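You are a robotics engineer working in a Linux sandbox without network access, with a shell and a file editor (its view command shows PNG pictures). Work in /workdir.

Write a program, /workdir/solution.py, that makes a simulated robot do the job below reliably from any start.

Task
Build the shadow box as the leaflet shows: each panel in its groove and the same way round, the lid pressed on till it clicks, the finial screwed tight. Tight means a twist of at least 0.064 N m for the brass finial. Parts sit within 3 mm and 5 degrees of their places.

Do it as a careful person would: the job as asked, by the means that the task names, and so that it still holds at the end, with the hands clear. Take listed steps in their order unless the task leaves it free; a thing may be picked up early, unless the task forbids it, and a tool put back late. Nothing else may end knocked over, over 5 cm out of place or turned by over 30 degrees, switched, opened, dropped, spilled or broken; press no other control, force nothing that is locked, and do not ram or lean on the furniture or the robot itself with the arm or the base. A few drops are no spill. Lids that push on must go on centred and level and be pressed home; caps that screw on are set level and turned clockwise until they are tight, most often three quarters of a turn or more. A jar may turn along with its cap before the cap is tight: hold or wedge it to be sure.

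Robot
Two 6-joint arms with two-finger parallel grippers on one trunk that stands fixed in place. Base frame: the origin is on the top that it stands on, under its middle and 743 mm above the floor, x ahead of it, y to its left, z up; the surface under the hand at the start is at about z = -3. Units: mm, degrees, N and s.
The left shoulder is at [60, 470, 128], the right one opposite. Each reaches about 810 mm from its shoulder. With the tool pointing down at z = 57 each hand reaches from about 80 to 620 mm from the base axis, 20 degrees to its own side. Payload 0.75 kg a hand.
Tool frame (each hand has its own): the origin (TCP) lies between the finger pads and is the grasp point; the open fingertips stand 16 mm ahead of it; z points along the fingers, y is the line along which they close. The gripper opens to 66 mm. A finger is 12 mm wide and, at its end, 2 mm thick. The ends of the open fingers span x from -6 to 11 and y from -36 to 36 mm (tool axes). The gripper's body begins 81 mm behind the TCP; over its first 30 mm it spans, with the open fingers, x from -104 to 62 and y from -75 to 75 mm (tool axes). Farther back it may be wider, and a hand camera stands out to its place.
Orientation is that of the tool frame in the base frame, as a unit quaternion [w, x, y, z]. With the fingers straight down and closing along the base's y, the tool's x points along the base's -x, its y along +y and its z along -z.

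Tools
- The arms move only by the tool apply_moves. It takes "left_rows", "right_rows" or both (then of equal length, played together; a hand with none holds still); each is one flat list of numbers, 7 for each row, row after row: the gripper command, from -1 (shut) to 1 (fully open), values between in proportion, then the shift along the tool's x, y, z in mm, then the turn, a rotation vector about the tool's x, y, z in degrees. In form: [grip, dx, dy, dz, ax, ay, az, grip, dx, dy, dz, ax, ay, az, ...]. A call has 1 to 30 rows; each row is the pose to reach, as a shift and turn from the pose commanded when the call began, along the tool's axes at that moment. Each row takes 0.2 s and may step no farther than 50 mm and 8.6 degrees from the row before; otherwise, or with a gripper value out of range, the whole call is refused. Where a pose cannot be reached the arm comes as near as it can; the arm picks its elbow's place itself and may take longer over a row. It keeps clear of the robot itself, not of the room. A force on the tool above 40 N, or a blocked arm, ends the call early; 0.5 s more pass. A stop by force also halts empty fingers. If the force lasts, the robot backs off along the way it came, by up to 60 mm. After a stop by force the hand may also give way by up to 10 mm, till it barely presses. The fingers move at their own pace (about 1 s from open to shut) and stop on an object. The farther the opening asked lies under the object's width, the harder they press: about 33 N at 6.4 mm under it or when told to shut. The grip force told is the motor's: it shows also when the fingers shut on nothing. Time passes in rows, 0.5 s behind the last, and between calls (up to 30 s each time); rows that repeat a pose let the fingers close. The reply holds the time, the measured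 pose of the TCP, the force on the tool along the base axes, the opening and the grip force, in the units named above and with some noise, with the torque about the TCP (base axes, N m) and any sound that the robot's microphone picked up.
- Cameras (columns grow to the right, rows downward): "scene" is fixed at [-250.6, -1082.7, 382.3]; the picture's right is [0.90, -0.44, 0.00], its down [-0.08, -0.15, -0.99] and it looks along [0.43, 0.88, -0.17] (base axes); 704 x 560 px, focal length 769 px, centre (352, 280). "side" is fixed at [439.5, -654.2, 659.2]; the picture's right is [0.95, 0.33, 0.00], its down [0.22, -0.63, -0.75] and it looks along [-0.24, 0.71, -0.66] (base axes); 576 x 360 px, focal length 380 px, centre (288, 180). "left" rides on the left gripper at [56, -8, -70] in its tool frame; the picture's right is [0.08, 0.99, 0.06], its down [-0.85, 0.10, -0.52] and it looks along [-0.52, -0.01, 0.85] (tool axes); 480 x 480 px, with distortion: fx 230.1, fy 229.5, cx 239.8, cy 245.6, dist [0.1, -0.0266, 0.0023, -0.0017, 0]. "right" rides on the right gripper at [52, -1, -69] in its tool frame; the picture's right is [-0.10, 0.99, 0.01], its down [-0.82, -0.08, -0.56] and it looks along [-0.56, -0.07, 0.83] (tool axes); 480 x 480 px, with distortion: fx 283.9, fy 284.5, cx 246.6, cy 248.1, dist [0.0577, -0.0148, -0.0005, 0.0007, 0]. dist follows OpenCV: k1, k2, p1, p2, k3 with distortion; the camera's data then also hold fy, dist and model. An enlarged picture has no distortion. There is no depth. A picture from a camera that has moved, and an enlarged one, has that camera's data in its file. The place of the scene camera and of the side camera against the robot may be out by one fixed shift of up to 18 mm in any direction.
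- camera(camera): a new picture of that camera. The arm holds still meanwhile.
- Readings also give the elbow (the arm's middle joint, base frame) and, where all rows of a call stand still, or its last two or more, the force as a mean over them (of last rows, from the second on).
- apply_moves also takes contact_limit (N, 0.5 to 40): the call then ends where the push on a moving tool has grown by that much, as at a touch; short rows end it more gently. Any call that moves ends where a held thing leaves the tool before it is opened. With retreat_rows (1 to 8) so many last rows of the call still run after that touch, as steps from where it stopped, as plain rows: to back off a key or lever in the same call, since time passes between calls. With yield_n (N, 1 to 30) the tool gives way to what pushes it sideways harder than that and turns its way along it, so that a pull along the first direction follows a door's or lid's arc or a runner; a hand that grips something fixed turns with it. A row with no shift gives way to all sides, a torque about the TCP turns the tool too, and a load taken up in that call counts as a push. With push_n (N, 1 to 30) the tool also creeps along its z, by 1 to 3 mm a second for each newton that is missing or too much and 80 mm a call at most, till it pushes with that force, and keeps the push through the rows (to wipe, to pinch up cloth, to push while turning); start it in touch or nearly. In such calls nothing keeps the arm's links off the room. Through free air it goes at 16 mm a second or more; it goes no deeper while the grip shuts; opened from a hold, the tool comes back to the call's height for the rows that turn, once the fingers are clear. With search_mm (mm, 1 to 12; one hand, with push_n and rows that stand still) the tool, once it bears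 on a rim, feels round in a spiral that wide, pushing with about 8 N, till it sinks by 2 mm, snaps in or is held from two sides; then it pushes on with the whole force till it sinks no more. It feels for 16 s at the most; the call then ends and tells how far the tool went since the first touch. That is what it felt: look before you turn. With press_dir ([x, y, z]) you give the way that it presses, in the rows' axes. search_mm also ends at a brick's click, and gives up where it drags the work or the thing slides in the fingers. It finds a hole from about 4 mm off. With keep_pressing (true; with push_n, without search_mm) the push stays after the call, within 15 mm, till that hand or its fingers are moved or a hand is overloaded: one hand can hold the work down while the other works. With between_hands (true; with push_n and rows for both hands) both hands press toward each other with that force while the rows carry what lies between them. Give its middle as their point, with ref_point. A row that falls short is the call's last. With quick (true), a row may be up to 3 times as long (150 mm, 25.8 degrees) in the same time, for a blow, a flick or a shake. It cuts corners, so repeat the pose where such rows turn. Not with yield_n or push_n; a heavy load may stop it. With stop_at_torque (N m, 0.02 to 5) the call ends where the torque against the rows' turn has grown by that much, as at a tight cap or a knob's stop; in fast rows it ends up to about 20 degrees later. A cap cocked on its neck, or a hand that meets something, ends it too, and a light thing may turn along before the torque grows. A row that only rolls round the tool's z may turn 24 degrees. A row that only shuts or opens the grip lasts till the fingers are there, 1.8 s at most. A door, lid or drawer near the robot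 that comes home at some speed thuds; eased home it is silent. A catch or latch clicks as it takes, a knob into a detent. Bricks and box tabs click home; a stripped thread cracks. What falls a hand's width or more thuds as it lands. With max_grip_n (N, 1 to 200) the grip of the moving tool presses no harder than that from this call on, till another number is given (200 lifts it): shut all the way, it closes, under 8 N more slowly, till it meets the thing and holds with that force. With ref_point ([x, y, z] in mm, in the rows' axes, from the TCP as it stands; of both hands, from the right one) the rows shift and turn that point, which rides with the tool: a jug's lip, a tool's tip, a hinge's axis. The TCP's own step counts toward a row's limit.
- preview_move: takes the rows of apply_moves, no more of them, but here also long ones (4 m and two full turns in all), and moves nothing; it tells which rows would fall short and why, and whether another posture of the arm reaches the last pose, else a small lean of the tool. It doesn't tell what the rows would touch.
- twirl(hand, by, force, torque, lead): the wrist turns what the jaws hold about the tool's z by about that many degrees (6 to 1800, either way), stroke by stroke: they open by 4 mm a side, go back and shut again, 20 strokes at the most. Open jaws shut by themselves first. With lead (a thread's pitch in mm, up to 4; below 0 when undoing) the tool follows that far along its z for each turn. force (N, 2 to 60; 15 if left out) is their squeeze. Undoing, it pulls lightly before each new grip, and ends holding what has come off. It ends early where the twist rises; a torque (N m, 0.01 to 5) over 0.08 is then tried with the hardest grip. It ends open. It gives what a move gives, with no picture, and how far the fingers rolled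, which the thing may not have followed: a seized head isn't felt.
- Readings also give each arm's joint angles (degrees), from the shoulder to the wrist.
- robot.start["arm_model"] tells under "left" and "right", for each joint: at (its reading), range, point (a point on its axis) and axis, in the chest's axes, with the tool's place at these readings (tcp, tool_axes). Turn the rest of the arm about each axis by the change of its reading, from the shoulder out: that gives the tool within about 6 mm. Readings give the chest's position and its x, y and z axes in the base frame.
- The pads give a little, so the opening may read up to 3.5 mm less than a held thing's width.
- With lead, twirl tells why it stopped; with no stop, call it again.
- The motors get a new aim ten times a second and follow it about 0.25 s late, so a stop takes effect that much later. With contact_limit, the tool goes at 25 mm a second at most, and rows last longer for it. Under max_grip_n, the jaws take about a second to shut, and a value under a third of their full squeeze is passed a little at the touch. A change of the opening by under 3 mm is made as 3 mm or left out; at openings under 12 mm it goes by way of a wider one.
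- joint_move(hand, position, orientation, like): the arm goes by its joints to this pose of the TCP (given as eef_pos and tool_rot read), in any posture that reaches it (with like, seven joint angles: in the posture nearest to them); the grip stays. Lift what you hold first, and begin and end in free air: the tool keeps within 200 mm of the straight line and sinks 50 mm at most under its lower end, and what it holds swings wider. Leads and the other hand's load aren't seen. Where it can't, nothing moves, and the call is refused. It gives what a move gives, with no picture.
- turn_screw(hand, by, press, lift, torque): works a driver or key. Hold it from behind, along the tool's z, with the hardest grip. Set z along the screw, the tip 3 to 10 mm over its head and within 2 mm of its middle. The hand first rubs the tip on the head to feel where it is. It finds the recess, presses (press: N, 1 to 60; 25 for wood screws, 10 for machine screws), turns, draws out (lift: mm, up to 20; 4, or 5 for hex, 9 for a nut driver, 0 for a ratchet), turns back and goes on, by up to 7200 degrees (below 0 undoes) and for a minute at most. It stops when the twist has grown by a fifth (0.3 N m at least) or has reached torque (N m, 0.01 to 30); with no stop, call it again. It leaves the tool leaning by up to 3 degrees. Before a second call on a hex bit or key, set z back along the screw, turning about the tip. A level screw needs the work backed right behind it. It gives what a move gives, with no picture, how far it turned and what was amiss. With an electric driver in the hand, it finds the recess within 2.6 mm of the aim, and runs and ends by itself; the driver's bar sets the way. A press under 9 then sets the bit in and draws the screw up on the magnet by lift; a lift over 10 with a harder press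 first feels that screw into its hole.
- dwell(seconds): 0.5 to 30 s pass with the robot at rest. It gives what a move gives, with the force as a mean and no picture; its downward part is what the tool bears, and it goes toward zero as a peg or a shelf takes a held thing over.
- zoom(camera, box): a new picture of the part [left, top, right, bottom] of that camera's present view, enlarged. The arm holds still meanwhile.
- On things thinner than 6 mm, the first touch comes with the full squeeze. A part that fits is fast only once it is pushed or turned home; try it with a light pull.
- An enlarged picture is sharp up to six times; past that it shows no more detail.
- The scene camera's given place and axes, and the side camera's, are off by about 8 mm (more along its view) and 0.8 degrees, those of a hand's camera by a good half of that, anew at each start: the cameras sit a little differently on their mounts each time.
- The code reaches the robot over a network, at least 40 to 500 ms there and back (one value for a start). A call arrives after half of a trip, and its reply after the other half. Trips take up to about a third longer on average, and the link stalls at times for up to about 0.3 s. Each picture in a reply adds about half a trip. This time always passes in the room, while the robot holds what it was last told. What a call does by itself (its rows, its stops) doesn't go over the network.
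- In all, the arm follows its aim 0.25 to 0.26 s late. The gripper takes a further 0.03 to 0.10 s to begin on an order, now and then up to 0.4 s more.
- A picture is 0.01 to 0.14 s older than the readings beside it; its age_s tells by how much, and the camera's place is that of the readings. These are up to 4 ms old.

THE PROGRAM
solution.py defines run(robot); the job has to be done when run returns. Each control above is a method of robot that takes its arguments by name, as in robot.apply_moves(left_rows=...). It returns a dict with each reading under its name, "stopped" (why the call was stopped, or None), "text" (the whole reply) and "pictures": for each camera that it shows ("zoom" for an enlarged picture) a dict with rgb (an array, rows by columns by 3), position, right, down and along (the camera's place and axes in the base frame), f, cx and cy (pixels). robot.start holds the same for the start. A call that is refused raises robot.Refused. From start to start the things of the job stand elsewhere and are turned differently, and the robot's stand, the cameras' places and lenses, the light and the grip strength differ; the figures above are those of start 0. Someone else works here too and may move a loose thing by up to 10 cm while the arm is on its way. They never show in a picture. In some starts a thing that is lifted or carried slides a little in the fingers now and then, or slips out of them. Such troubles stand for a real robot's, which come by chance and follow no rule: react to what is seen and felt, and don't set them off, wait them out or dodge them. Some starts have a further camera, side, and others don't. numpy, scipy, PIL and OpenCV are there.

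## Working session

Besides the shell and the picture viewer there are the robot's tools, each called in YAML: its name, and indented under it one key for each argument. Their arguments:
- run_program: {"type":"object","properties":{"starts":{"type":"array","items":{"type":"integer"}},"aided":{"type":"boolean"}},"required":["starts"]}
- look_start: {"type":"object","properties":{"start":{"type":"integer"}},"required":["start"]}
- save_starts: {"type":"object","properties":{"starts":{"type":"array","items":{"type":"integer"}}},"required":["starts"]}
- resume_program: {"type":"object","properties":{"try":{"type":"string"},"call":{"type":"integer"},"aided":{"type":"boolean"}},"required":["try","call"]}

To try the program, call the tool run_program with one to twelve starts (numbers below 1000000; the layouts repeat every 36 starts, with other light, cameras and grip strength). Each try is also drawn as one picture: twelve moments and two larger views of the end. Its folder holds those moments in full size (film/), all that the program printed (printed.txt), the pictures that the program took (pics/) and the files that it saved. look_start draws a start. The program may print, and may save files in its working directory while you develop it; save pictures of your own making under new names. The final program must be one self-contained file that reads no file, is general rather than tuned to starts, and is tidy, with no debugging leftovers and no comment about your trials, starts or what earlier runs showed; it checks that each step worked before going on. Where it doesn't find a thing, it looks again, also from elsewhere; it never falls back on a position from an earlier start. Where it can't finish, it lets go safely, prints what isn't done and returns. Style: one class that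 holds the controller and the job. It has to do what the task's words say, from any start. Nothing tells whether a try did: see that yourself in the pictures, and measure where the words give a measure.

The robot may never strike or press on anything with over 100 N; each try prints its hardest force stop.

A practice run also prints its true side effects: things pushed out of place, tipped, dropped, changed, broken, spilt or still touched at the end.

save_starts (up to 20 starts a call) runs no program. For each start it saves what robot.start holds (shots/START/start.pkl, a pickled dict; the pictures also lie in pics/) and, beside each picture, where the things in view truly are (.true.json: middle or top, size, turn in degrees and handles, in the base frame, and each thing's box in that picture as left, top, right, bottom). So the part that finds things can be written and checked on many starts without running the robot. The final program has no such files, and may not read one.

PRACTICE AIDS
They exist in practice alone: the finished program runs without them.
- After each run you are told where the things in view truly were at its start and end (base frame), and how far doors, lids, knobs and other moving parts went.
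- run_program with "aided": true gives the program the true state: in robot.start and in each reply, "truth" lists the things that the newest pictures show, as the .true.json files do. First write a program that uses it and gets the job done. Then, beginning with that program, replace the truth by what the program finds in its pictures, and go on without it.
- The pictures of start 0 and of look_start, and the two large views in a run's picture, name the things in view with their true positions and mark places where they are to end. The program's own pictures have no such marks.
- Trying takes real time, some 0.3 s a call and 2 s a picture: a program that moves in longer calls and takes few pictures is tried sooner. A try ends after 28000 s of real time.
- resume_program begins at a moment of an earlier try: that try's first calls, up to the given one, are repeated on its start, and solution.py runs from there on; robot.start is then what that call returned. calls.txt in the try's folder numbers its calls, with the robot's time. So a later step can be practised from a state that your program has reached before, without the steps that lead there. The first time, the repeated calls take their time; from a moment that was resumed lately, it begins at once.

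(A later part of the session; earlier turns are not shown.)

resume_program:
  try: "061_start245"
  call: 401
  aided: true

```text
start 245: the program ran to its end; ended at 1159 s after 78 calls; force stops 0; side effects: none; picture: runs/063_start245/film.png
truly, at the start (base frame, mm): grooved case middle [295.0, 73.0, 55.0], turned 159.0 degrees; sky panel middle [231.0, -285.0, 52.0], turned 57.0 degrees; hills panel middle [344.0, 252.0, 52.0], turned -105.0 degrees; village panel middle [264.0, 274.0, 52.0], turned 75.0 degrees; forest panel middle [188.0, -257.0, 52.0], turned -123.0 degrees; stag panel middle [304.0, 263.0, 52.0], turned -105.0 degrees; clear pane middle [145.0, -229.0, 52.0], turned -123.0 degrees; gabled lid middle [406.0, 235.0, 40.0], turned -105.0 degrees; brass finial middle [202.0, 299.0, 6.0], turned -162.0 degrees; panel board middle [349.0, 250.0, 5.0], turned 75.0 degrees; slotted board middle [210.0, -271.0, 5.0], turned 57.0 degrees; shadow box leaflet middle [543.0, -92.0, 129.0], turned -106.0 degrees
truly, at the end (base frame, mm): grooved case middle [163.0, -13.0, 55.0], turned -179.0 degrees; sky panel middle [164.0, -42.0, 62.0], turned -178.0 degrees; hills panel middle [163.0, -30.0, 62.0], turned -179.0 degrees; village panel middle [163.0, -19.0, 62.0], turned -179.0 degrees; forest panel middle [163.0, -7.0, 62.0], turned -179.0 degrees; stag panel middle [163.0, 4.0, 62.0], turned -179.0 degrees; clear pane middle [163.0, 15.0, 62.0], turned 1.0 degrees; gabled lid middle [163.0, -13.0, 135.0], turned 1.0 degrees; brass finial middle [202.0, 299.0, 6.0], turned -162.0 degrees; slotted board middle [209.0, -272.0, 5.0], turned 57.0 degrees; shadow box leaflet middle [543.0, -92.0, 129.0], turned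 -106.0 degrees; panel board middle [348.0, 251.0, 5.0], turned 75.0 degrees
/workdir/runs/061_start245/state401.pkl 0.5
k 16
lid: dev drop
   TRUE gabled lid [407.0, 225.0, 40.0] -105.0 0 [13.0, 67.0]
True
```

resume_program:
  try: "061_start238"
  call: 459
  aided: true

```text
start 238: the program ran to its end; ended at 1119 s after 90 calls; force stops 0; side effects: none; picture: runs/064_start238/film.png
truly, at the start (base frame, mm): grooved case middle [165.0, -11.0, 59.0], turned 95.0 degrees; sky panel middle [240.0, -266.0, 56.0], turned -107.0 degrees; hills panel middle [281.0, -279.0, 56.0], turned 73.0 degrees; village panel middle [407.0, 201.0, 56.0], turned 78.0 degrees; forest panel middle [200.0, -254.0, 56.0], turned -107.0 degrees; stag panel middle [303.0, 224.0, 56.0], turned 78.0 degrees; clear pane middle [355.0, 213.0, 56.0], turned 78.0 degrees; gabled lid middle [107.0, -231.0, 44.0], turned -88.0 degrees; brass finial middle [182.0, 300.0, 9.0], turned 27.0 degrees; slotted board middle [329.0, 218.0, 7.0], turned -102.0 degrees; shadow box leaflet middle [493.0, -100.0, 131.0], turned -105.0 degrees; panel board middle [195.0, -252.0, 7.0], turned -107.0 degrees
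truly, at the end (base frame, mm): grooved case middle [193.0, -3.0, 59.0], turned 180.0 degrees; sky panel middle [193.0, -32.0, 66.0], turned 180.0 degrees; hills panel middle [192.0, -21.0, 66.0], turned -180.0 degrees; village panel middle [193.0, -9.0, 66.0], turned 180.0 degrees; forest panel middle [193.0, 3.0, 66.0], turned 180.0 degrees; stag panel middle [193.0, 14.0, 66.0], turned 180.0 degrees; clear pane middle [193.0, 26.0, 66.0], turned 0.0 degrees; gabled lid middle [193.0, -3.0, 141.0], turned -180.0 degrees; brass finial middle [182.0, 300.0, 9.0], turned 27.0 degrees; slotted board middle [328.0, 219.0, 7.0], turned -102.0 degrees; shadow box leaflet middle [493.0, -100.0, 131.0], turned -105.0 degrees; panel board middle [195.0, -253.0, 7.0], turned -108.0 degrees
/workdir/runs/061_start238/state459.pkl 0.7
k 15
lid: dev drop
   TRUE gabled lid [123.0, -200.0, 44.0] -84.0 0 [16.0, 72.0]
lid: the case is not where it should be
True
```

resume_program:
  try: "061_start248"
  call: 415
  aided: true

```text
start 248: the program ran to its end; ended at 3113 s after 1024 calls; force stops 0; side effects: shadow case is still touched; shadow village is still touched; shadow forest is still touched; picture: runs/065_start248/film.png
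truly, at the start (base frame, mm): grooved case middle [347.0, 71.0, 50.0], turned 35.0 degrees; sky panel middle [352.0, 345.0, 46.0], turned -79.0 degrees; hills panel middle [303.0, 336.0, 47.0], turned 100.0 degrees; village panel middle [438.0, -180.0, 46.0], turned 93.0 degrees; forest panel middle [398.0, -182.0, 46.0], turned 93.0 degrees; stag panel middle [401.0, 354.0, 47.0], turned 100.0 degrees; clear pane middle [478.0, -178.0, 46.0], turned -87.0 degrees; gabled lid middle [272.0, -240.0, 27.0], turned -71.0 degrees; brass finial middle [170.0, 324.0, 3.0], turned -159.0 degrees; panel board middle [393.0, -182.0, 1.0], turned -87.0 degrees; slotted board middle [327.0, 340.0, 1.0], turned -80.0 degrees; shadow box leaflet middle [610.0, -2.0, 125.0], turned -87.0 degrees
truly, at the end (base frame, mm): grooved case middle [258.0, 314.0, 277.0], turned -180.0 degrees; sky panel middle [259.0, 287.0, 283.0], turned -180.0 degrees; hills panel middle [259.0, 298.0, 283.0], turned -180.0 degrees; village panel middle [257.0, 308.0, 288.0], turned -180.0 degrees; forest panel middle [258.0, 320.0, 283.0], turned -180.0 degrees; stag panel middle [258.0, 331.0, 283.0], turned -180.0 degrees; clear pane middle [258.0, 342.0, 283.0], turned -180.0 degrees; gabled lid middle [239.0, -175.0, 12.0], turned 115.0 degrees; brass finial middle [170.0, 324.0, 3.0], turned -159.0 degrees; panel board middle [393.0, -182.0, 1.0], turned -87.0 degrees; shadow box leaflet middle [610.0, -2.0, 125.0], turned -87.0 degrees; slotted board middle [324.0, 341.0, 1.0], turned -80.0 degrees
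/workdir/runs/061_start248/state415.pkl 0.5
k 27
lid: dev drop
   TRUE gabled lid [239.0, -175.0, 12.0] 115.0 133 [-35.0, 59.0]
lid: the left hand has met something
lid: the case is not to be found
lid: the case is not to be found
lid: the case is not to be found
lid: the case is not to be found
lid: the case is not to be found
lid: the case is not to be found
lid: the case is not to be found
lid: the case is not to be found
False
```

resume_program:
  try: "061_start249"
  call: 408
  aided: true

```text
start 249: the program ran to its end; ended at 1111 s after 77 calls; force stops 0; side effects: none; picture: runs/066_start249/film.png
truly, at the start (base frame, mm): grooved case middle [257.0, 3.0, 47.0], turned -82.0 degrees; sky panel middle [359.0, 247.0, 44.0], turned -102.0 degrees; hills panel middle [173.0, -233.0, 44.0], turned 68.0 degrees; village panel middle [405.0, 236.0, 44.0], turned 78.0 degrees; forest panel middle [313.0, 257.0, 44.0], turned -102.0 degrees; stag panel middle [208.0, -246.0, 44.0], turned -111.0 degrees; clear pane middle [243.0, -260.0, 44.0], turned -111.0 degrees; gabled lid middle [41.0, -275.0, 28.0], turned -107.0 degrees; brass finial middle [175.0, 332.0, 3.0], turned -35.0 degrees; shadow box leaflet middle [489.0, -27.0, 126.0], turned -103.0 degrees; slotted board middle [336.0, 252.0, 1.0], turned -102.0 degrees; panel board middle [169.0, -231.0, 1.0], turned -112.0 degrees
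truly, at the end (base frame, mm): grooved case middle [204.0, -3.0, 47.0], turned -2.0 degrees; sky panel middle [205.0, 22.0, 53.0], turned -2.0 degrees; hills panel middle [204.0, 12.0, 53.0], turned -2.0 degrees; village panel middle [204.0, 2.0, 53.0], turned -2.0 degrees; forest panel middle [203.0, -9.0, 53.0], turned -2.0 degrees; stag panel middle [203.0, -19.0, 53.0], turned -2.0 degrees; clear pane middle [203.0, -29.0, 53.0], turned 178.0 degrees; gabled lid middle [204.0, -3.0, 120.0], turned -2.0 degrees; brass finial middle [175.0, 332.0, 3.0], turned -35.0 degrees; slotted board middle [333.0, 253.0, 1.0], turned -102.0 degrees; shadow box leaflet middle [489.0, -27.0, 126.0], turned -103.0 degrees; panel board middle [169.0, -232.0, 1.0], turned -112.0 degrees
/workdir/runs/061_start249/state408.pkl 0.4
k 16
lid: dev drop
   TRUE gabled lid [35.0, -211.0, 27.0] -117.0 12 [-7.0, 61.0]
True
```

View /workdir/runs/065_start248/film.png

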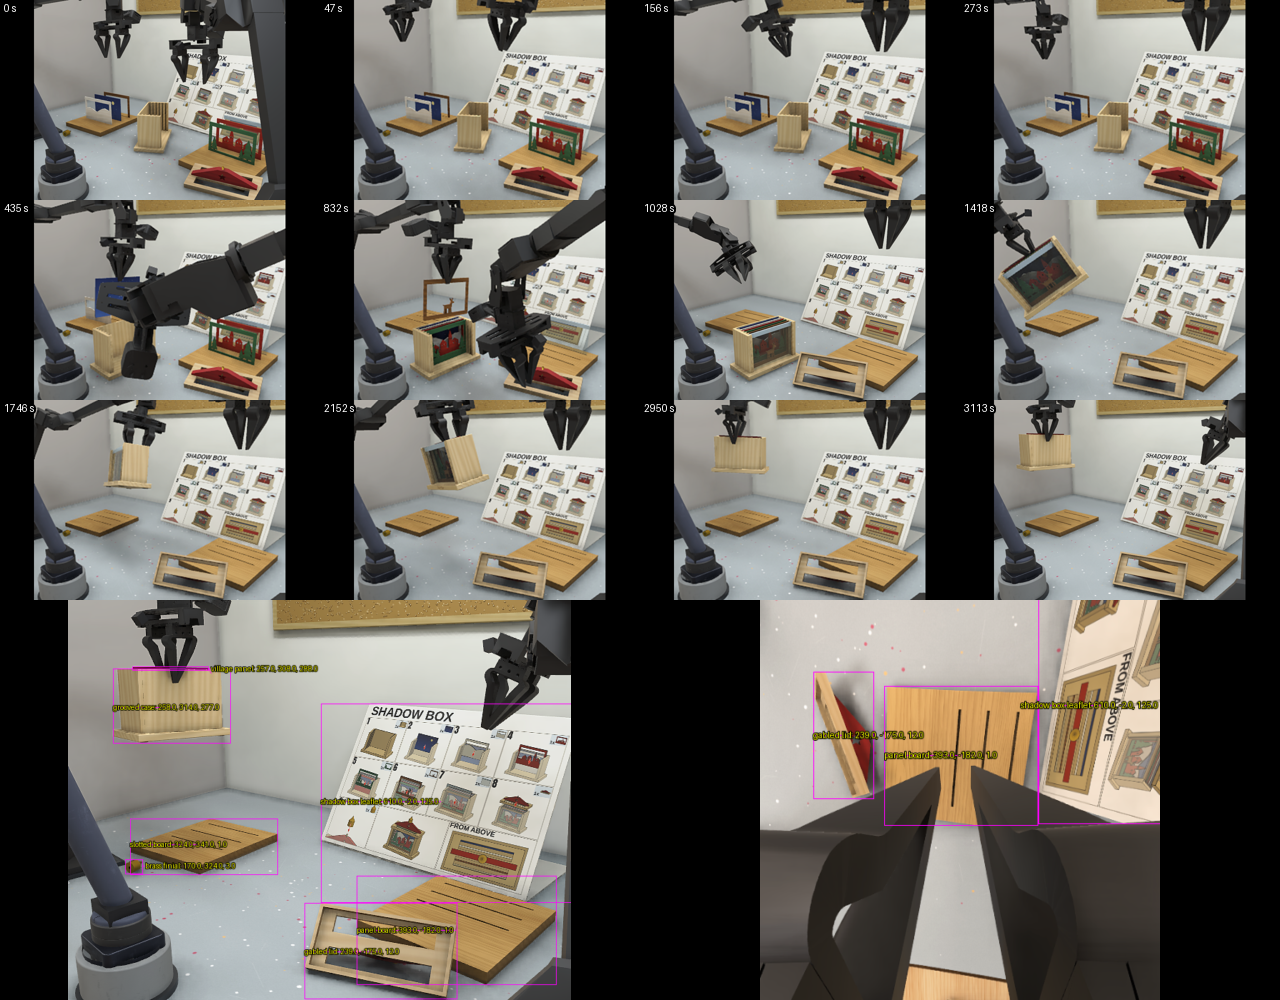

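```bash
cd /workdir && head -90 runs/065_start248/log.txt | cut -c1-200; cat src/b_shapes.py | sed -n 1,159p | grep -n -i -A22 "def lid"
```

```text
[415 t978] > fit_lid cpu 0 scale 0.9959
[415 t978] > pick right lid cpu 0 scale 0.9959
[420 t988]   see 420 r lid 0.87 636 [-1.  -0.4  0.1  0.   0.4  0.2] misfit 0.04
[425 t999]   approach [ 1.1 -0.6  0.8  0. ] [-3.   0.9 -0.3 -0.1] [-1.9 -0.4 -0.4 -0.2] [-0.4 -0.2 -1.4  0.2]
[426 t1001]   grip 11.20
[429 t1010] DROP lid [191.7   9.9 156.7] 0.00
[429 t1010] FAIL fit_lid dev drop
[429 t1010] > recover lid cpu 1 scale 0.9959
[429 t1010] > clear_hands cpu 1 scale 0.9959
[439 t1027]   see 439 l case 1.00 362 [-0.4 -0.   0.   0.  -0.   0. ] misfit 0.95
[440 t1027] > find lid cpu 1 scale 0.9959
[468 t1077]   see 461 l lid 0.86 126 [ 0.   0.1  0.4 -0.4 -0.1  0. ] misfit 0.23
[468 t1077]   MISS 468 l lid 0.13 76 [0. 0. 0. 0. 0. 0.]
[468 t1077]   MISS 465 l lid 0.04 45 [0. 0. 0. 0. 0. 0.]
[470 t1087] > fit_lid cpu 8 scale 0.9959
[470 t1087] > pick left lid cpu 8 scale 0.9959
[476 t1098]   see 476 l lid 0.94 81 [  1.3 -10.5  -0.3   0.   -0.1   0. ] misfit 0.34
[479 t1106] FAIL pick the left hand has met something
[479 t1106] FAIL fit_lid the left hand has met something
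[479 t1106] > recover lid cpu 8 scale 0.9959
[479 t1106] > clear_hands cpu 8 scale 0.9959
[489 t1128]   MISS 489 r case 0.02 431 [0. 0. 0. 0. 0. 0.]
[489 t1128] > find case cpu 9 scale 0.9959
[609 t1386] FAIL find the case is not to be found
[609 t1386] FAIL recover the case is not to be found
[609 t1386] > recover lid cpu 49 scale 0.9959
[609 t1386] > clear_hands cpu 49 scale 0.9959
[610 t1394] > find case cpu 49 scale 0.9959
[733 t1663] FAIL find the case is not to be found
[733 t1663] FAIL recover the case is not to be found
[733 t1663] > recover lid cpu 94 scale 0.9959
[733 t1663] > clear_hands cpu 94 scale 0.9959
[734 t1672] > find case cpu 94 scale 0.9959
[851 t1903] FAIL find the case is not to be found
[851 t1903] FAIL recover the case is not to be found
[851 t1903] > recover lid cpu 136 scale 0.9959
[851 t1903] > clear_hands cpu 136 scale 0.9959
[852 t1911] > find case cpu 136 scale 0.9959
[965 t2124] FAIL find the case is not to be found
[965 t2124] FAIL recover the case is not to be found
[965 t2124] > recover lid cpu 173 scale 0.9959
[965 t2124] > clear_hands cpu 173 scale 0.9959
[966 t2132] > find case cpu 173 scale 0.9959
[1083 t2367] FAIL find the case is not to be found
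[1083 t2367] FAIL recover the case is not to be found
[1083 t2367] > recover lid cpu 213 scale 0.9959
[1083 t2367] > clear_hands cpu 213 scale 0.9959
[1084 t2376] > find case cpu 214 scale 0.9959
[1200 t2609] FAIL find the case is not to be found
[1200 t2609] FAIL recover the case is not to be found
[1200 t2609] > recover lid cpu 250 scale 0.9959
[1200 t2609] > clear_hands cpu 250 scale 0.9959
[1201 t2616] > find case cpu 250 scale 0.9959
[1317 t2848] FAIL find the case is not to be found
[1317 t2848] FAIL recover the case is not to be found
[1317 t2848] > recover lid cpu 286 scale 0.9959
[1317 t2848] > clear_hands cpu 286 scale 0.9959
[1318 t2856] > find case cpu 286 scale 0.9959
[1439 t3112] FAIL find the case is not to be found
[1439 t3112] FAIL recover the case is not to be found
101:def lid_shape():
102-    """Origin in the middle of the skirt's lower rim."""
103-    plate, skirt = (LID_SKIRT, 12), (0, LID_SKIRT)
104-    parts = [box(both(62), both(9), plate)]
105-    for side in 1, -1:
106-        parts += [box(both(82.6), (side * 30, side * 40.1), plate), box((side * 62, side * 82.6), both(30), plate),
107-                  box(both(82.6), (side * 36.1, side * 40.1), skirt), box((side * 78.6, side * 82.6), both(36.1), skirt)]
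108-    gable = prism([(x, z) for half, z in ((76, 12), (76, 16), (11, GABLE_TOP)) for x in both(half)], 1, both(6))
109-    stud = prism(ring(2.45, 10), 2, (GABLE_TOP, STUD_TOP))
110-    return [solid(gable, RED), solid(stud, BRASS)] + [solid(part, WOOD) for part in parts]
111-
112-
113-def finial_shape():
114-    """Origin in the middle of its barrel, the point at +z."""
115-    profile = (FINIAL_RADIUS, -FINIAL_FOOT), (FINIAL_RADIUS, 8), (4.85, 13), (1, FINIAL_POINT)
116-    rings = [prism(ring(radius), 2, [z]) for radius, z in profile]
117-    return [solid(np.vstack(pair), BRASS) for pair in zip(rings, rings[1:])]
118-
119-
120-def leaflet_shape():
121-    """Origin under the middle of its front edge; it leans toward +y. The plan view is printed low on the right."""
122-    plan = prism([(z * 135 / 265 - y, z) for z in (10, 75) for y in (0, 0.2)], 0, (60, 190))
123-    return [solid(prism([(0, 0), (135, 265), (193, 0)], 0, both(210)), PAPER), solid(plan, OAK)]
```

```bash
cd /workdir && cat src/d_estimate.py
```

```text
# ---------------------------------------------------------------------------------------- the job


class ShadowBoxBuilder:
    """The controller and the job. A step that fails raises RuntimeError and is tried again."""

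    # Unknown in each arm: six joint offsets, the give of two wrist joints, the twist of the camera's mount.
    ARM_SPREAD = np.r_[1.2, 0.7, 0.7, 2.5, 2.0, 2.5, 0.25, 0.25, 4.0, 4.0, 7.0, [0.008] * 3]
    ARM_USUAL = np.zeros(14)
    # The kit's scale and the table's height come first.
    SPREAD = np.r_[0.05, 6.0, ARM_SPREAD, ARM_SPREAD]
    USUAL = np.r_[1.0, -3.0, ARM_USUAL, ARM_USUAL]

    def __init__(self, robot):
        self.robot, self.readings = robot, robot.start
        self.random = np.random.default_rng(0)
        self.at_rest, self.clicks, self.attempt = False, 0, 0
        self.twists = [0.05]  # what the wrist reads while the finial runs freely
        self.arms = []
        for index, (name, side) in enumerate(SIDES.items()):
            arm = Record(name=name, side=side, shoulder=np.array([60.3, 470 * side, 128.1]), opening=66.0, tone=None,
                         errors=slice(2 + 14 * index, 16 + 14 * index), way=np.zeros(6), trim=np.eye(4),
                         home=shift(252, 288 * side, 332) @ DOWN, adrift=True, at_work=False)
            picture = robot.start['pictures'][name]
            camera = shift(*picture['position'])
            camera[:3, :3] = Rotation.from_matrix(np.c_[picture['right'], picture['down'], picture['along']]).as_matrix()
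            arm.command = self.read_tool(arm)
            arm.mount = inv(arm.command) @ camera
            arm.aim = solve_joints(arm.shoulder, arm.command)
            self.arms.append(arm)
        self.case = self.new_thing('case', case_shape(), rough=4, flat=True, mistakable=[rz(180)])
        self.leaflet = self.new_thing('leaflet', leaflet_shape(), flat=True, scaled=False, least=0.55)
        self.leaflet.middle *= 0.3  # its lower part is what the cameras mostly see
        self.boards = [self.new_thing(name + ' board', [solid(box(both(95), both(105), (0, 16)), OAK)], flat=True,
                                      mistakable=[rz(90), shift(y=20), shift(y=-20)], least=0.55)
                       for name in SIDES]
        self.panels = [self.new_thing(name, shape, bounds=PANELS['sky panel'][0].corners, least=0.5)
                       for name, shape in PANELS.items()]
        for panel, groove in zip(self.panels, GROOVES):
            panel.groove = groove
        self.pane = self.panels[-1]
        self.lid = self.new_thing('lid', lid_shape())
        self.finial = self.new_thing('finial', finial_shape())
        self.things = [self.case, self.leaflet, *self.boards, *self.panels, self.lid, self.finial]
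        self.forget()

    def forget(self):
        """Begins all estimates anew."""
        self.unknowns, self.covariance = self.USUAL.copy(), np.diag(self.SPREAD ** 2)
        self.spots, self.sightings, self.survey = [], [], []
        self.unexplored = [solid(box((-100, 700), both(450), (0, 115)))]
        self.walls = [solid(box((410, 700), both(450), (0, 270))), wall(shift(520) @ rz(-90))]
        for thing in self.things:
            thing.spot = None

    @staticmethod
    def new_thing(name, solids, rough=None, bounds=None, flat=False, scaled=True, mistakable=(), least=0.58):
        """Its first few solids (rough) make its outline. A flat thing stands level on the table.

        It can be mistaken for itself in some other poses, and counts as seen when a least share of its edges shows.
        Its spot is the estimate of its pose. It may wait in a board's slot; once it is built in, it has a seat in the
        case's frame.
        """
        corners = np.vstack([part.corners for part in solids]) if bounds is None else bounds
        low, high = corners.min(0), corners.max(0)
        hull = solid(corners[ConvexHull(corners).vertices], solids[0].paint)
        return Record(name=name, solids=solids, rough=solids[:rough], hull=hull, middle=(low + high) / 2,
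                      skin=wire([hull], 25), radius=norm(high - low) / 2,
                      flat=flat, scaled=scaled, mistakable=mistakable, least=least, spot=None, seat=None,
                      slot=None, taken=None, last=[])

    # ------------------------------------------------------------------------------------ estimates

    @property
    def scale(self):
        return self.unknowns[0]

    @property
    def table(self):
        return self.unknowns[1]

    def other(self, arm):
        return self.arms[arm is self.arms[0]]

    def read_tool(self, arm):
        pose = shift(*self.readings[arm.name + '_eef_pos'])
        pose[:3, :3] = Rotation.from_quat(np.roll(self.readings[arm.name + '_tool_rot'], -1)).as_matrix()
        return pose

    def read_joints(self):
        return {arm.name: solve_joints(arm.shoulder, self.read_tool(arm)) for arm in self.arms}

    def joint_errors(self, arm, torques):
        errors = self.unknowns[arm.errors]
        return errors[:6] + np.r_[0, 0, 0, errors[6:8], 0] * torques

    def posture(self, arm, read=None):
        """Where an arm truly is at some joint readings, by default the present ones."""
        q = (read or self.read_joints())[arm.name]
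        torques = weight_torques(links(arm.shoulder, q))
        q = q + self.joint_errors(arm, torques)
        frames = links(arm.shoulder, q)
        return Record(q=q, frames=frames, torques=torques, tool=frames[5],
                      camera=frames[5] @ arm.mount @ nudge(np.eye(4), self.unknowns[arm.errors][8:]))

    def size(self, thing):
        return self.scale if thing.scaled else 1.0

    def where(self, thing):
        spot = thing.spot
        if not spot and not thing.seat:
            raise RuntimeError(f'the place of the {thing.name} is not known')
        if not spot:
            return self.on(self.case, *thing.seat)
        return self.posture(spot.holder).tool @ spot.pose if spot.holder else spot.pose

    def known(self, but=()):
        """The things whose places are known."""
        return [t for t in self.things if (t.spot or t.seat and self.case.spot) and not any(t is other for other in but)]

    def placing(self, thing, pose=None):
        """Takes a thing's nominal coordinates to the base frame."""
        return (self.where(thing) if pose is None else pose) * np.r_[[self.size(thing)] * 3, 1]

    def middle(self, thing):
        return apply(self.placing(thing), thing.middle)

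    def suppose(self, thing, pose, mm, degrees, holder=None):
        """Begins a new estimate of a thing's pose. In a hand, its spreads lie along the tool's axes."""
        spread = np.r_[np.ones(3) * mm, np.radians(np.ones(3) * degrees)]
        level = thing.flat and not holder
        if level:
            pose = shift(*pose[:2, 3], self.table) @ rz(heading(pose))
            spread[2:5] = 0.1, 0.001, 0.001
        if holder:
            pose = inv(self.posture(holder).tool) @ pose
        thing.spot = Record(pose=pose, supposed=pose, spread=spread, holder=holder, level=level,
                            scaled=thing.scaled, index=None)

    def unsee(self, thing):
        """Keeps a thing's pose, but takes its sightings out of the estimate."""
        self.sightings = [sighting for sighting in self.sightings if sighting.spot is not thing.spot]
        self.suppose(thing, self.where(thing), 5, 2)
        self.adjust()

    def lose(self, thing):
        """Gives up a thing's estimate, and notes where to look for it first."""
        if thing.spot:
            thing.last, thing.spot = [np.r_[self.middle(thing)[:2], 30]] * 2, None

    def expectation(self, arm, read, spot):
        """A spot's pose, the camera's pose, and how the one moves against the other with the unknowns."""
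        watching = self.posture(arm, read)
        postures, parent = [(arm, watching, -1)], np.eye(4)
        if spot.holder:
            postures.append((spot.holder, self.posture(spot.holder, read), 1))
            parent = postures[1][1].tool
        pose, eye, axes = parent @ spot.pose, watching.camera[:3, 3], watching.camera[:3, :3]
        jacobian = np.zeros((6, len(self.unknowns) + 6))
        for limb, posture, sign in postures:
            turns = sign * np.radians(swing(*joint_axes(posture.frames), pose[:3, 3]))
            jacobian[:, limb.errors][:, :8] += np.c_[turns, (turns * posture.torques)[:, 3:5]]
        jacobian[:3, arm.errors][:, 8:11] = -axes
        jacobian[:, arm.errors][:, 11:] = -swing(axes.T, eye, pose[:3, 3])
        jacobian[:3, 0] = spot.scaled * (eye - pose[:3, 3]) / self.scale
        jacobian[:3, -6:-3] = jacobian[3:, -3:] = parent[:3, :3]
        return pose, watching.camera, jacobian

    def uncertainty(self, spot):
        """The covariance of the unknowns and of one spot."""
        count = len(self.unknowns)
        if spot.index is None:
            return block_diag(self.covariance[:count, :count], np.diag(spot.spread ** 2))
        index = np.r_[:count, spot.index]
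        return self.covariance[np.ix_(index, index)]

    def adjust(self, rounds=2):
        """Least squares over all sightings, for the unknowns and the poses of all spots."""
        count = len(self.unknowns)
        for _ in range(rounds):
            weights = np.concatenate([self.SPREAD] + [spot.spread for spot in self.spots]) ** -2.0
            normal = np.diag(weights)
            pull = weights * np.concatenate([self.USUAL - self.unknowns] + [twist(s.supposed, s.pose) for s in self.spots])
            for spot in self.spots:
                if spot.level:
                    z = spot.index.start + 2
                    pull[z] = weights[z] * (self.table - spot.pose[2, 3])
                    pull[1] -= pull[z]
                    normal[1, 1] += weights[z]
                    normal[1, z] = normal[z, 1] = -weights[z]
            for sighting in self.sightings:
                pose, camera, jacobian = self.expectation(sighting.arm, sighting.read, sighting.spot)
                index, seen = np.r_[:count, sighting.spot.index], sighting.seen.copy()
                seen[:3, 3] *= self.scale if sighting.spot.scaled else 1
                miss = twist(camera @ seen, pose) + sighting.rest
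                sighting.misfit = miss @ sighting.weight @ miss
                weight = sighting.weight / (1 + sighting.settled * sighting.misfit / 30)
                sighting.settled = True
                normal[np.ix_(index, index)] += jacobian.T @ weight @ jacobian
                pull[index] += jacobian.T @ weight @ miss
            self.covariance = inv(normal)
            step = self.covariance @ pull
            self.unknowns += step[:count]
            for spot in self.spots:
                spot.pose = nudge(spot.pose, step[spot.index])

    # ------------------------------------------------------------------------------------ seeing

    def make_view(self, arm, picture):
        return Record(arm=arm, read=self.read_joints(), pose=self.posture(arm).camera, f=picture['f'],
                      centre=np.array([picture['cx'], picture['cy']]) - 0.5, features=colour_features(picture['rgb']),
                      white=colour_features(np.full((1, 1, 3), 255)).max(),
                      openings={name: round(self.readings[name + '_opening']) for name in SIDES})

    @staticmethod
    def balance(view):
        """Takes the table's colour out of a view, at the view's own exposure."""
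        view.features -= view.arm.tone
        sample = view.features[::6, ::6].reshape(-1, 3)
        grey = sample[(norm(sample[:, 1:], axis=1) < 0.06) & (sample[:, 0] > -0.7), 0]
        exposure = np.median(np.r_[grey, np.zeros(100)])
        view.features[..., 0] -= exposure
        view.white -= view.arm.tone[0] + exposure
        return view

    def placed(self, view):
        """A view, with its camera's pose by the present estimate."""
        view.pose = self.posture(view.arm, view.read).camera
        return view

    def screens(self, view, thing):
        """All that might hide a thing in a view."""
        hands = [(finger_shape(view.openings[arm.name]) + HAND_BODY * (arm is not view.arm),
                  self.posture(arm, view.read).tool) for arm in self.arms]
        return hands + [(t.rough, self.placing(t)) for t in self.known([thing])]

    def fit(self, view, thing, turned=np.eye(4), tries=8):
        """The best fit of a thing in a view, within what is known of its pose."""
        expected, view.pose, jacobian = self.expectation(view.arm, view.read, thing.spot)
        covariance = jacobian @ self.uncertainty(thing.spot) @ jacobian.T + np.diag([0.3] * 3 + [2e-5] * 3)
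        expected, others, size = expected @ turned, self.screens(view, thing), self.size(thing)
        distance = norm(apply(expected, thing.middle) - view.pose[:3, 3])
        doubt = np.sqrt(np.linalg.eigvalsh(view.pose[:3, :2].T @ covariance[:3, :3] @ view.pose[:3, :2])[-1]) / distance
        coarse = shrink(view, int(np.clip(view.f * min(doubt / 3, thing.radius / distance / 50), 1, 4)))
        maps, fits = paint_maps(coarse, thing.rough), []

        def refined(start):
            fit = fit_edges(view, thing.solids, size, start, expected, covariance, others, (4, 3, 2, 1.5, 1, 1))
            fit.support -= twist(fit.pose, expected) @ np.linalg.solve(covariance, twist(fit.pose, expected))
            return fit

        for attempt in range(tries):
            pose = nudge(expected, (attempt > 1) * self.random.multivariate_normal(np.zeros(6), covariance))
            if attempt:
                pixel = project(coarse, apply(pose, thing.middle))[0]
                step = best_shift(coarse, maps, thing.rough, self.placing(thing, pose),
                                  int(np.clip(3 * doubt * coarse.f, 2, 100)), others)[1]
                axis = np.cross(*unit(sight_lines(coarse, np.array([pixel, pixel + step]))))
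                pose = nudge(view.pose, np.r_[0, 0, 0, axis]) @ inv(view.pose) @ pose
            if doubt * view.f > 6:
                pose = fit_edges(coarse, thing.rough, size, pose, expected, covariance, others, (9, 7, 6, 5, 4, 3, 2)).pose
            fits.append(refined(pose))
            # An outline easily comes to rest on the inner edge of a pale rim, and so too far away.
            if 0.4 < fits[-1].share < 0.8 and thing is self.case:
                line = view.pose[:3, 3] - apply(fits[-1].pose, thing.middle)
                fits += [refined(shift(*share * line) @ fits[-1].pose) for share in (0.03, 0.06)]
            best = max(fits, key=lambda fit: fit.support)
            if best.share > 0.8 or not best.count:
                break
        return best

    def see(self, view, thing):
        """Fits a thing in a view and, if enough of its edges are there, takes that into the estimate."""
        fit = self.fit(view, thing)
        if fit.share < thing.least:
            return False
        if thing.spot.index is None:
            thing.spot.index = slice(len(self.covariance), len(self.covariance) + 6)
            self.spots.append(thing.spot)
        seen = inv(view.pose) @ fit.pose
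        seen[:3, 3] /= self.size(thing)
        line = fit.pose[:3, 3] - view.pose[:3, 3]
        slack = np.c_[np.diag([0.15] * 3 + [0.15 / thing.radius] * 3), np.r_[line * 0.15 / thing.radius, 0, 0, 0],
                      0.0008 * swing(np.eye(3), 0, line)]
        self.sightings.append(Record(arm=view.arm, read=view.read, spot=thing.spot, seen=seen, rest=fit.rest,
                                     weight=inv(2 * fit.scatter + slack @ slack.T), settled=False))
        self.adjust()
        return True

    def candidates(self, thing, views, attitudes, allowed):
        """The likeliest poses at which a thing's colours show in some views, wherever allowed(x, y) holds."""
        voted, mapped = [], []
        for view in map(self.placed, views):
            coarse = shrink(view, max(1, round(view.f * thing.radius / view.pose[2, 3] / 70)))
            maps = paint_maps(coarse, thing.rough)
            mapped.append((coarse, maps))
            pixels = np.c_[tuple(grid(*[np.arange(16, len(coarse.features), 32)] * 2))]
            pixels = pixels[ndimage.maximum_filter(maps[thing.rough[0].paint], 32)[tuple(pixels.T[::-1])] > 0.5]
            for attitude, pixel in itertools.product(shift(z=self.table) @ attitudes, pixels):
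                pose = self.drop_onto(coarse, pixel, thing, attitude)
                if allowed(*pose[:2, 3]):
                    vote, step = best_shift(coarse, maps, thing.rough, self.placing(thing, pose), 20)
                    voted.append((vote, self.drop_onto(coarse, pixel + step, thing, attitude)))
        poses, lever = [], np.repeat([1, thing.radius], 3)
        for _, pose in sorted(voted, key=lambda entry: -entry[0]):
            if len(poses) < 60 and all(norm(twist(pose, old) * lever) > 4 + 0.1 * thing.radius for old in poses):
                poses.append(pose)
        votes = [[best_shift(*entry, thing.rough, self.placing(thing, pose), 6)[0] for entry in mapped] for pose in poses]
        best = np.argsort([-sum(row) for row in votes])[:int(6 + 400 / thing.radius)]
        return [(poses[i], views[np.argmax(votes[i])]) for i in best]

    def locate(self, thing, views, candidates, credible=lambda pose, fits: True):
        """Seeks a thing in some views, beginning from candidates (a pose and a view). Tells whether it was found."""
        scored = []
        for pose, view in candidates:
            self.suppose(thing, pose, 4 + 0.07 * thing.radius, (5, 5, 6 + 150 / thing.radius))
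            fit = self.fit(view, thing, tries=4)
            self.suppose(thing, fit.pose, 3, 2)
            if fit.share > 0.45 and all(norm(twist(fit.pose, old) * np.repeat([1, 50], 3)) > 3 for _, old in scored):
                for change in np.eye(4), *thing.mistakable:
                    fits = [self.fit(v, thing, change, 3) for v in views]
                    scored.append((credible(fit.pose, fits) * sum(f.support for f in fits), fit.pose @ change))
        support, pose = max(scored + [(0, None)], key=lambda entry: entry[0])
        if support > 40 + 0.4 * thing.radius:
            self.suppose(thing, pose, 3, 3)
            best, *others = sorted(views, key=lambda v: -self.fit(v, thing, tries=2).support)
            if self.see(best, thing):
                thing.spot.spread[:2] *= 10
                self.adjust()
                for view in others:
                    self.see(view, thing)
                return True
        thing.spot = None
        return False

    def drop_onto(self, view, pixel, thing, attitude):
        """A pose, slid level till the thing's middle shows at a pixel."""
        middle, eye = apply(self.placing(thing, attitude), thing.middle), view.pose[:3, 3]
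        line = sight_lines(view, pixel[None])[0]
        return shift(*(eye + line * (middle[2] - eye[2]) / min(line[2], -1e-3) - middle)[:2]) @ attitude

    def sort_panels(self, views):
        """Tells which slot each panel stands in. views has some for each board."""
        panels, scores = self.panels, {}
        for panel in panels:
            self.lose(panel)
        for number, (board, seen_in) in enumerate(zip(self.boards, views)):
            for y, panel, yaw in itertools.product(set(np.ravel(SLOT_ROWS)), panels, (0, 180)):
                self.suppose_in_slot(panel, (board, y, yaw), 0.3, 0.2)
                scores[number, y, panel.name, yaw] = sum(self.fit(view, panel, tries=1).support for view in seen_in)
                panel.spot = None
        choices = []
        for rows in itertools.product(SLOT_ROWS, repeat=2):
            slots = [(number, y) for number, row in enumerate(rows) for y in row]
            table = np.array([[[scores[(*slot, p.name, yaw)] for yaw in (0, 180)] for slot in slots] for p in panels])
            pairs = list(zip(*linear_sum_assignment(-table.max(2))))
            choices.append((sum(table[pair].max() for pair in pairs),
                            [(self.boards[slots[j][0]], slots[j][1], 180 * table[i, j].argmax()) for i, j in pairs]))
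        for panel, slot in zip(panels, max(choices, key=lambda choice: choice[0])[1]):
            self.suppose_in_slot(panel, slot)

    def suppose_in_slot(self, panel, slot, mm=1.5, degrees=1.0):
        board, y, yaw = panel.slot = slot
        self.suppose(panel, self.on(board, 0, y, PANEL_TOP_IN_SLOT) @ rz(yaw), mm, degrees)

    def on(self, thing, x=0.0, y=0.0, z=0.0):
        """A thing's frame, shifted by nominal lengths."""
        return self.where(thing) @ shift(x * self.scale, y * self.scale, z * self.scale)
```

```bash
cd /workdir && cat src/e_motion.py
```

```text
    # ------------------------------------------------------------------------------------ keeping clear

    def room(self, points, ignore=(), arm=None):
        """How far points are from the fixtures, the things and, if one arm is named, the other."""
        bodies = [(part, np.eye(4)) for part in FIXTURES + self.walls + self.unexplored]
        gaps = distances(points, bodies + [(t.hull, self.placing(t)) for t in self.known([*ignore, arm and self.held(arm)])])
        if arm:
            opposite = self.other(arm)
            for middle, radius in zip(*arm_balls(self.posture(opposite).frames, opposite.opening)):
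                gaps = np.minimum(gaps, norm(points - middle, axis=-1) - radius - 10)
        return gaps

    @staticmethod
    def holder(thing):
        return thing.spot and thing.spot.holder

    def held(self, arm):
        return next((thing for thing in self.things if self.holder(thing) is arm), None)

    def clearance(self, arm, q, ignore=(), tips=True):
        """The least gap round an arm and what it holds, for each row of joint angles."""
        frames = links(arm.shoulder, np.atleast_2d(q))
        points, radii = arm_balls(frames, arm.opening, tips)
        own = norm(points[:, :6, None] - points[:, None, 8:], axis=-1) - radii[:6, None] - radii[8:] + 25
        thing = self.held(arm)
        if thing:
            points = np.concatenate([points, apply(frames[5] @ self.placing(thing, thing.spot.pose), thing.skin)], 1)
            radii = np.pad(radii, (0, len(thing.skin)))
        gaps = np.minimum(self.room(points, ignore, arm), points[..., 2] - self.table) - radii
        return np.minimum(gaps.min(1), own.min((1, 2)))

    def ease(self, arm, tools, ignore=(), tips=True):
        """The clearance at each of a stack of tool poses; far below zero where the joints can't do it.

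        The robot keeps a hand off its base by the joints' readings, so the pose that these give has to be clear too.
        """
        hand, base = wire(finger_shape(arm.opening) + HAND_BODY[:2], 14), [(solid(HOUSING), shift(*arm.shoulder[:2]))]

        def as_read(q):
            return distances(apply(links(arm.shoulder, q - self.unknowns[arm.errors][:6])[5], hand), base).min(1)

        q = solve_joints(arm.shoulder, tools)
        gaps, fine = np.full(q.shape[:-1], -1e3), within_limits(q)
        if fine.any():
            gaps[fine] = np.concatenate([np.minimum(self.clearance(arm, part, ignore, tips), as_read(part) - 9)
                                         for part in np.array_split(q[fine], fine.sum() // 300 + 1)])
        return gaps

    def route(self, arm, goal):
        """Joint angles to pass on a clear way to goal. Ways grow from both ends, mostly upward, till two meet."""
        start = self.posture(arm).q
        need = min(22, *self.clearance(arm, [start, goal])) - 4

        def clear(a, b):
            return self.clearance(arm, np.linspace(a, b, int(norm((b - a) / [2, 2, 2, 3, 3, 6])) + 2)).min() >= need

        if clear(start, goal):
            return [goal]
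        trees = [[start]], [[goal]]
        for count, stride in enumerate(np.linspace(0.15, 2, 500)):
            ways, opposite = trees[count % 2], trees[1 - count % 2]
            way = ways[self.random.integers(len(ways)) * (self.random.random() < stride / 2)]
            via = way[-1] + min(stride * self.random.uniform(0.3, 1), 1) * (RAISED - way[-1]) * [0, 1, 1, 1, 1, 0]
            via = np.clip(via + stride * self.random.normal(size=6) * [10, 6, 6, 10, 10, 10], JOINT_LOW, JOINT_HIGH)
            if clear(way[-1], via):
                ways.append(way + [via])
                for rest in opposite[:1] + opposite[1:][-2:]:
                    if clear(via, rest[-1]):
                        return (rest + [via] + way[::-1] if count % 2 else way + [via] + rest[::-1])[1:]
        raise RuntimeError(f'the {arm.name} arm has no clear way')

    # ------------------------------------------------------------------------------------ moving

    def call(self, control, *arms, **arguments):
        """Runs a control that moves arms, and raises if it was stopped or fell short."""
        self.readings, self.at_rest = control(**arguments), False
        lines = self.readings['text'].splitlines()
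        self.clicks += sum(line.startswith('heard') and ('snap' in line or 'click' in line) for line in lines)
        trouble = self.readings['stopped'] or next((line for line in lines if 'out of reach' in line), None)
        if trouble:
            for arm in arms:
                self.take_over(arm)
            raise RuntimeError(trouble)

    @staticmethod
    def rows(arm, poses):
        steps = inv(arm.command) @ poses
        rows = np.c_[np.full(len(steps), arm.opening / 33 - 1), steps[:, :3, 3],
                     Rotation.from_matrix(steps[:, :3, :3]).as_rotvec(degrees=True)]
        return {arm.name + '_rows': rows.ravel().tolist()}

    def send(self, arm, poses, **options):
        for batch in np.split(poses, range(20, len(poses), 20)):
            self.call(self.robot.apply_moves, arm, **self.rows(arm, batch), **options)
            arm.command = batch[-1]

    def order(self, arm, q):
        """The joint command that brings an arm to true joint angles, given its sag and friction."""
        torques = weight_torques(links(arm.shoulder, q))
        return q - self.joint_errors(arm, torques) + SAG * torques + FRICTION * arm.way

    def aim_at(self, arm, q):
        """Notes an arm's next aim and which way each joint turns for it, and gives the joint command."""
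        arm.way, arm.aim = np.clip(arm.way + (q - arm.aim) / 0.2, -1, 1), q
        return self.order(arm, q)

    def take_over(self, arm):
        """Goes on from wherever a control that moves by itself has left the arm."""
        arm.aim, arm.trim, arm.adrift = self.posture(arm).q, np.eye(4), True
        arm.command = links(arm.shoulder, self.order(arm, arm.aim))[5]

    def anchor(self, arm):
        """Makes the robot's commanded pose the one that is kept here. For free air."""
        quaternion = np.roll(Rotation.from_matrix(arm.command[:3, :3]).as_quat(), 1)
        self.call(self.robot.joint_move, arm, hand=arm.name, position=arm.command[:3, 3].tolist(),
                  orientation=quaternion.tolist(), like=self.readings[arm.name + '_joint angles'])
        arm.adrift = False

    def grip(self, arm, opening):
        """Opens or shuts the fingers, and gives the opening that they reach."""
        if opening != arm.opening:
            arm.opening = opening
            self.send(arm, np.array([arm.command] * 3))
        return self.readings[arm.name + '_opening']

    def follow(self, arm, path, pace=40.0, **options):
        """Passes through true joint angles, at pace mm a row."""
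        poses = [arm.command]
        for q in path:
            begin, order = solve_joints(arm.shoulder, poses[-1]), self.aim_at(arm, q)
            for count in itertools.count(2):
                leg = links(arm.shoulder, np.linspace(begin, order, count))[5]
                steps = inv(leg[:-1]) @ leg[1:]
                if norm(steps[:, :3, 3], axis=1).max() < pace and Rotation.from_matrix(
                        steps[:, :3, :3]).magnitude().max() < np.radians(min(8, pace / 3)):
                    break
            poses += list(leg[1:])
        self.send(arm, np.array(poses[1:] + poses[-1:]), **options)

    def joints_for(self, arm, tools):
        q = solve_joints(arm.shoulder, tools)
        if not within_limits(q, LEEWAY).all():
            raise RuntimeError(f'out of reach for the {arm.name} arm')
        return q

    def travel(self, arm, tool):
        """Takes the tool to a pose in free air, round whatever is in the way."""
        if arm.adrift:
            self.anchor(arm)
        arm.trim, arm.at_work = np.eye(4), False
        self.follow(arm, self.route(arm, self.joints_for(arm, tool)), 28 if self.held(arm) else 42)

    def park(self, arm):
        if norm(twist(arm.home, self.posture(arm).tool) * np.repeat([1, 200], 3)) > 30:
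            self.travel(arm, arm.home)
            arm.adrift = True

    def aimed(self, arm):
        """The pose that the tool was last sent to."""
        return links(arm.shoulder, arm.aim)[5] @ inv(arm.trim)

    def slide(self, arm, *tools, pace=10.0, **options):
        """Takes the tool through poses in straight lines."""
        path, arm.at_work = [self.aimed(arm)], True
        for tool in tools:
            begin, step = path[-1], twist(tool, path[-1])
            path += [nudge(begin, share * step) for share in np.linspace(0, 1, int(norm(step[:3]) / 12) + 2)[1:]]
        self.follow(arm, self.joints_for(arm, np.array(path[1:]) @ arm.trim), pace, **options)

    def slide_both(self, *steps):
        """Moves both hands in time, each through its own stack of up to 30 motions in the base frame."""
        paths = [self.joints_for(arm, motions @ self.aimed(arm) @ arm.trim) for arm, motions in zip(self.arms, steps)]
        rows = {}
        for arm, path in zip(self.arms, paths):
            poses = links(arm.shoulder, np.array([self.aim_at(arm, q) for q in path]))[5]
            rows.update(self.rows(arm, poses))
            arm.command = poses[-1]
        self.call(self.robot.apply_moves, *self.arms, **rows)

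    @staticmethod
    def trim(arm, step, ahead):
        """Corrects the coming moves by step (shift along and turn about the tool's axes) at a point ahead of the TCP.

        The sideways part is left to the wrist, since the larger joints stick in small moves.
        """
        step = np.clip(step, -6, 6)
        x, y = np.degrees(step[:2] / (HAND + ahead))
        arm.trim = arm.trim @ shift(z=step[2] - HAND) @ ry(x) @ rx(-y) @ rz(step[3]) @ shift(z=HAND)

    def miss(self, arm, tool, ahead):
        """The shift along and the turn about the tool's axes that a point ahead of the TCP lacks."""
        error = shift(z=-ahead) @ inv(self.posture(arm).tool) @ tool @ shift(z=ahead)
        return np.r_[error[:3, 3], heading(error)]

    def approach(self, arm, tools, ahead=0.0):
        """Halts at each of some poses to correct the aim."""
        for count, tool in enumerate(tools):
            self.slide(arm, tool, pace=6)
            if self.readings[arm.name + '_wrist_force'][2] > 27:
                raise RuntimeError(f'the {arm.name} hand has met something')
            self.trim(arm, self.miss(arm, tool, ahead) * (0.4 if count else 0.8), ahead)

    def hover(self, arm, tool, ahead, within):
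        """Comes down to a pose again and again, correcting the aim, till the miss is within some bounds."""
        for count in range(8):
            self.slide(arm, tool @ shift(z=-12), tool, pace=4)
            miss = self.miss(arm, tool, ahead)
            if (np.abs(miss) < np.multiply(within, 1 + count / 8)).all():
                break
            self.trim(arm, miss * (0.5 if count else 0.8), ahead)

    def bear_down(self, arm, force):
        """Has the joints push the tool straight down on what it touches, with about that force (N)."""
        before = self.posture(arm)
        per_newton = 1e-3 * SAG * swing(*joint_axes(before.frames), before.tool[:3, 3])[2]
        for _ in range(8):
            lack = force - self.readings[arm.name + '_wrist_force'][2]
            if lack < 1 or self.posture(arm).tool[2, 3] < before.tool[2, 3] - 7:
                break
            self.follow(arm, [arm.aim + min(lack + 1, 8) * per_newton], 3)

    def relax(self, arm):
        """Takes the load off all joints but the tool's roll."""
        arm.aim, arm.way[:5], arm.trim = np.r_[self.posture(arm).q[:5], arm.aim[5]], 0, np.eye(4)
        self.follow(arm, [arm.aim], 4)

    def roll(self, arm, degrees, pace=18, **options):
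        """Turns the tool about its axis, and gives the twist that then reads against a clockwise turn."""
        self.follow(arm, [arm.aim + np.r_[0, 0, 0, 0, 0, degrees]], pace, **options)
        return self.readings[arm.name + '_wrist_torque'][2]

    # ------------------------------------------------------------------------------------ looking

    def snap(self, arm, target=None, radius=0.0):
        """A view from a hand's camera: all of it, or enlarged round a target."""
        if not self.at_rest:
            self.readings, self.at_rest = self.robot.dwell(seconds=0.5), True
        lens = self.robot.start['pictures'][arm.name]
        width = len(lens['rgb'])
        middle, half = np.full(2, width / 2), width / 2
        if target is not None:
            local = apply(inv(self.posture(arm).camera), target)
            slopes = local[:2] / max(local[2], 1)
            half = np.clip(lens['f'] * radius / norm(local) * (1 + slopes @ slopes), 40, half)
            slopes *= 1 + lens.get('dist', [0])[0] * slopes @ slopes
            middle = np.clip(slopes * lens['f'] + (lens['cx'], lens['cy']), half, width - half)
        reply = self.robot.zoom(camera=arm.name, box=np.r_[middle - half, middle + half].astype(int).tolist())
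        view = self.make_view(arm, reply['pictures']['zoom'])
        return view if arm.tone is None else self.balance(view)

    def look(self, arm, target, toward, distance, radius=1e3, past=(), fresh=False):
        """Takes a hand's camera to about a distance from a target, in about a direction, and gives its view.

        The things in past may lie in the line of sight. With fresh, postures unlike earlier ones are preferred.
        """
        count, uniform = 5000, self.random.uniform
        toward = unit(np.asarray(toward, float))
        lines = unit(toward + self.random.normal(size=(count, 3)) * uniform(0, 0.7, (count, 1)))
        far, aside = uniform(0.85, 1.35, count), uniform(-14, 14, count)
        tools = (shift(*target) @ rz(np.degrees(np.arctan2(lines[:, 1], lines[:, 0]))) @ ry(angle(lines, UP))
                 @ shift(z=far * distance) @ DOWN @ rz(uniform(0, 360, count)) @ rx(-21) @ ry(aside) @ inv(arm.mount))
        q = solve_joints(arm.shoulder, tools)
        cost = angle(lines, toward) + 40 * np.abs(far - 1) + 0.2 * np.abs(aside)
        if fresh:
            earlier = np.array([s.read[arm.name] for s in self.sightings if s.arm is arm] + [self.posture(arm).q])
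            cost -= 0.5 * norm((q[:, None] - earlier) * [1, 1, 1, 1, 1, 0.6], axis=2).min(1)
        else:
            cost += 0.03 * norm(q - self.posture(arm).q, axis=1) + 12 * (tools @ arm.mount)[:, 2, 1]
        order = np.argsort(cost)
        order = order[within_limits(q[order])]
        for batch in np.array_split(order, len(order) // 150 + 1) if len(order) else ():
            sight = target + lines[batch, None] * np.linspace(40, distance * 0.8, 7)[:, None]
            hidden = np.maximum(20 - self.room(sight, past, arm).min(1), 0)
            fine = self.clearance(arm, q[batch]) > 25
            if fine.any():
                self.travel(arm, tools[batch[fine][(cost[batch] + hidden)[fine].argmin()]])
                if 'leant' not in self.readings['text']:
                    return self.snap(arm, target, radius)
                self.park(arm)
        raise RuntimeError(f'the {arm.name} arm has nowhere to look from')

    def look_at(self, arm, thing, toward, slack=0.0, **options):
        return self.look(arm, self.middle(thing), toward, 150 + 1.2 * thing.radius, thing.radius + 20 + slack,
                         self.things, **options)

    def nearest_arm(self, point):
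        """The arm on that side of the table, unless it holds something."""
        arm = self.arms[int(point[1] < 0)]
        return self.other(arm) if self.held(arm) else arm
```

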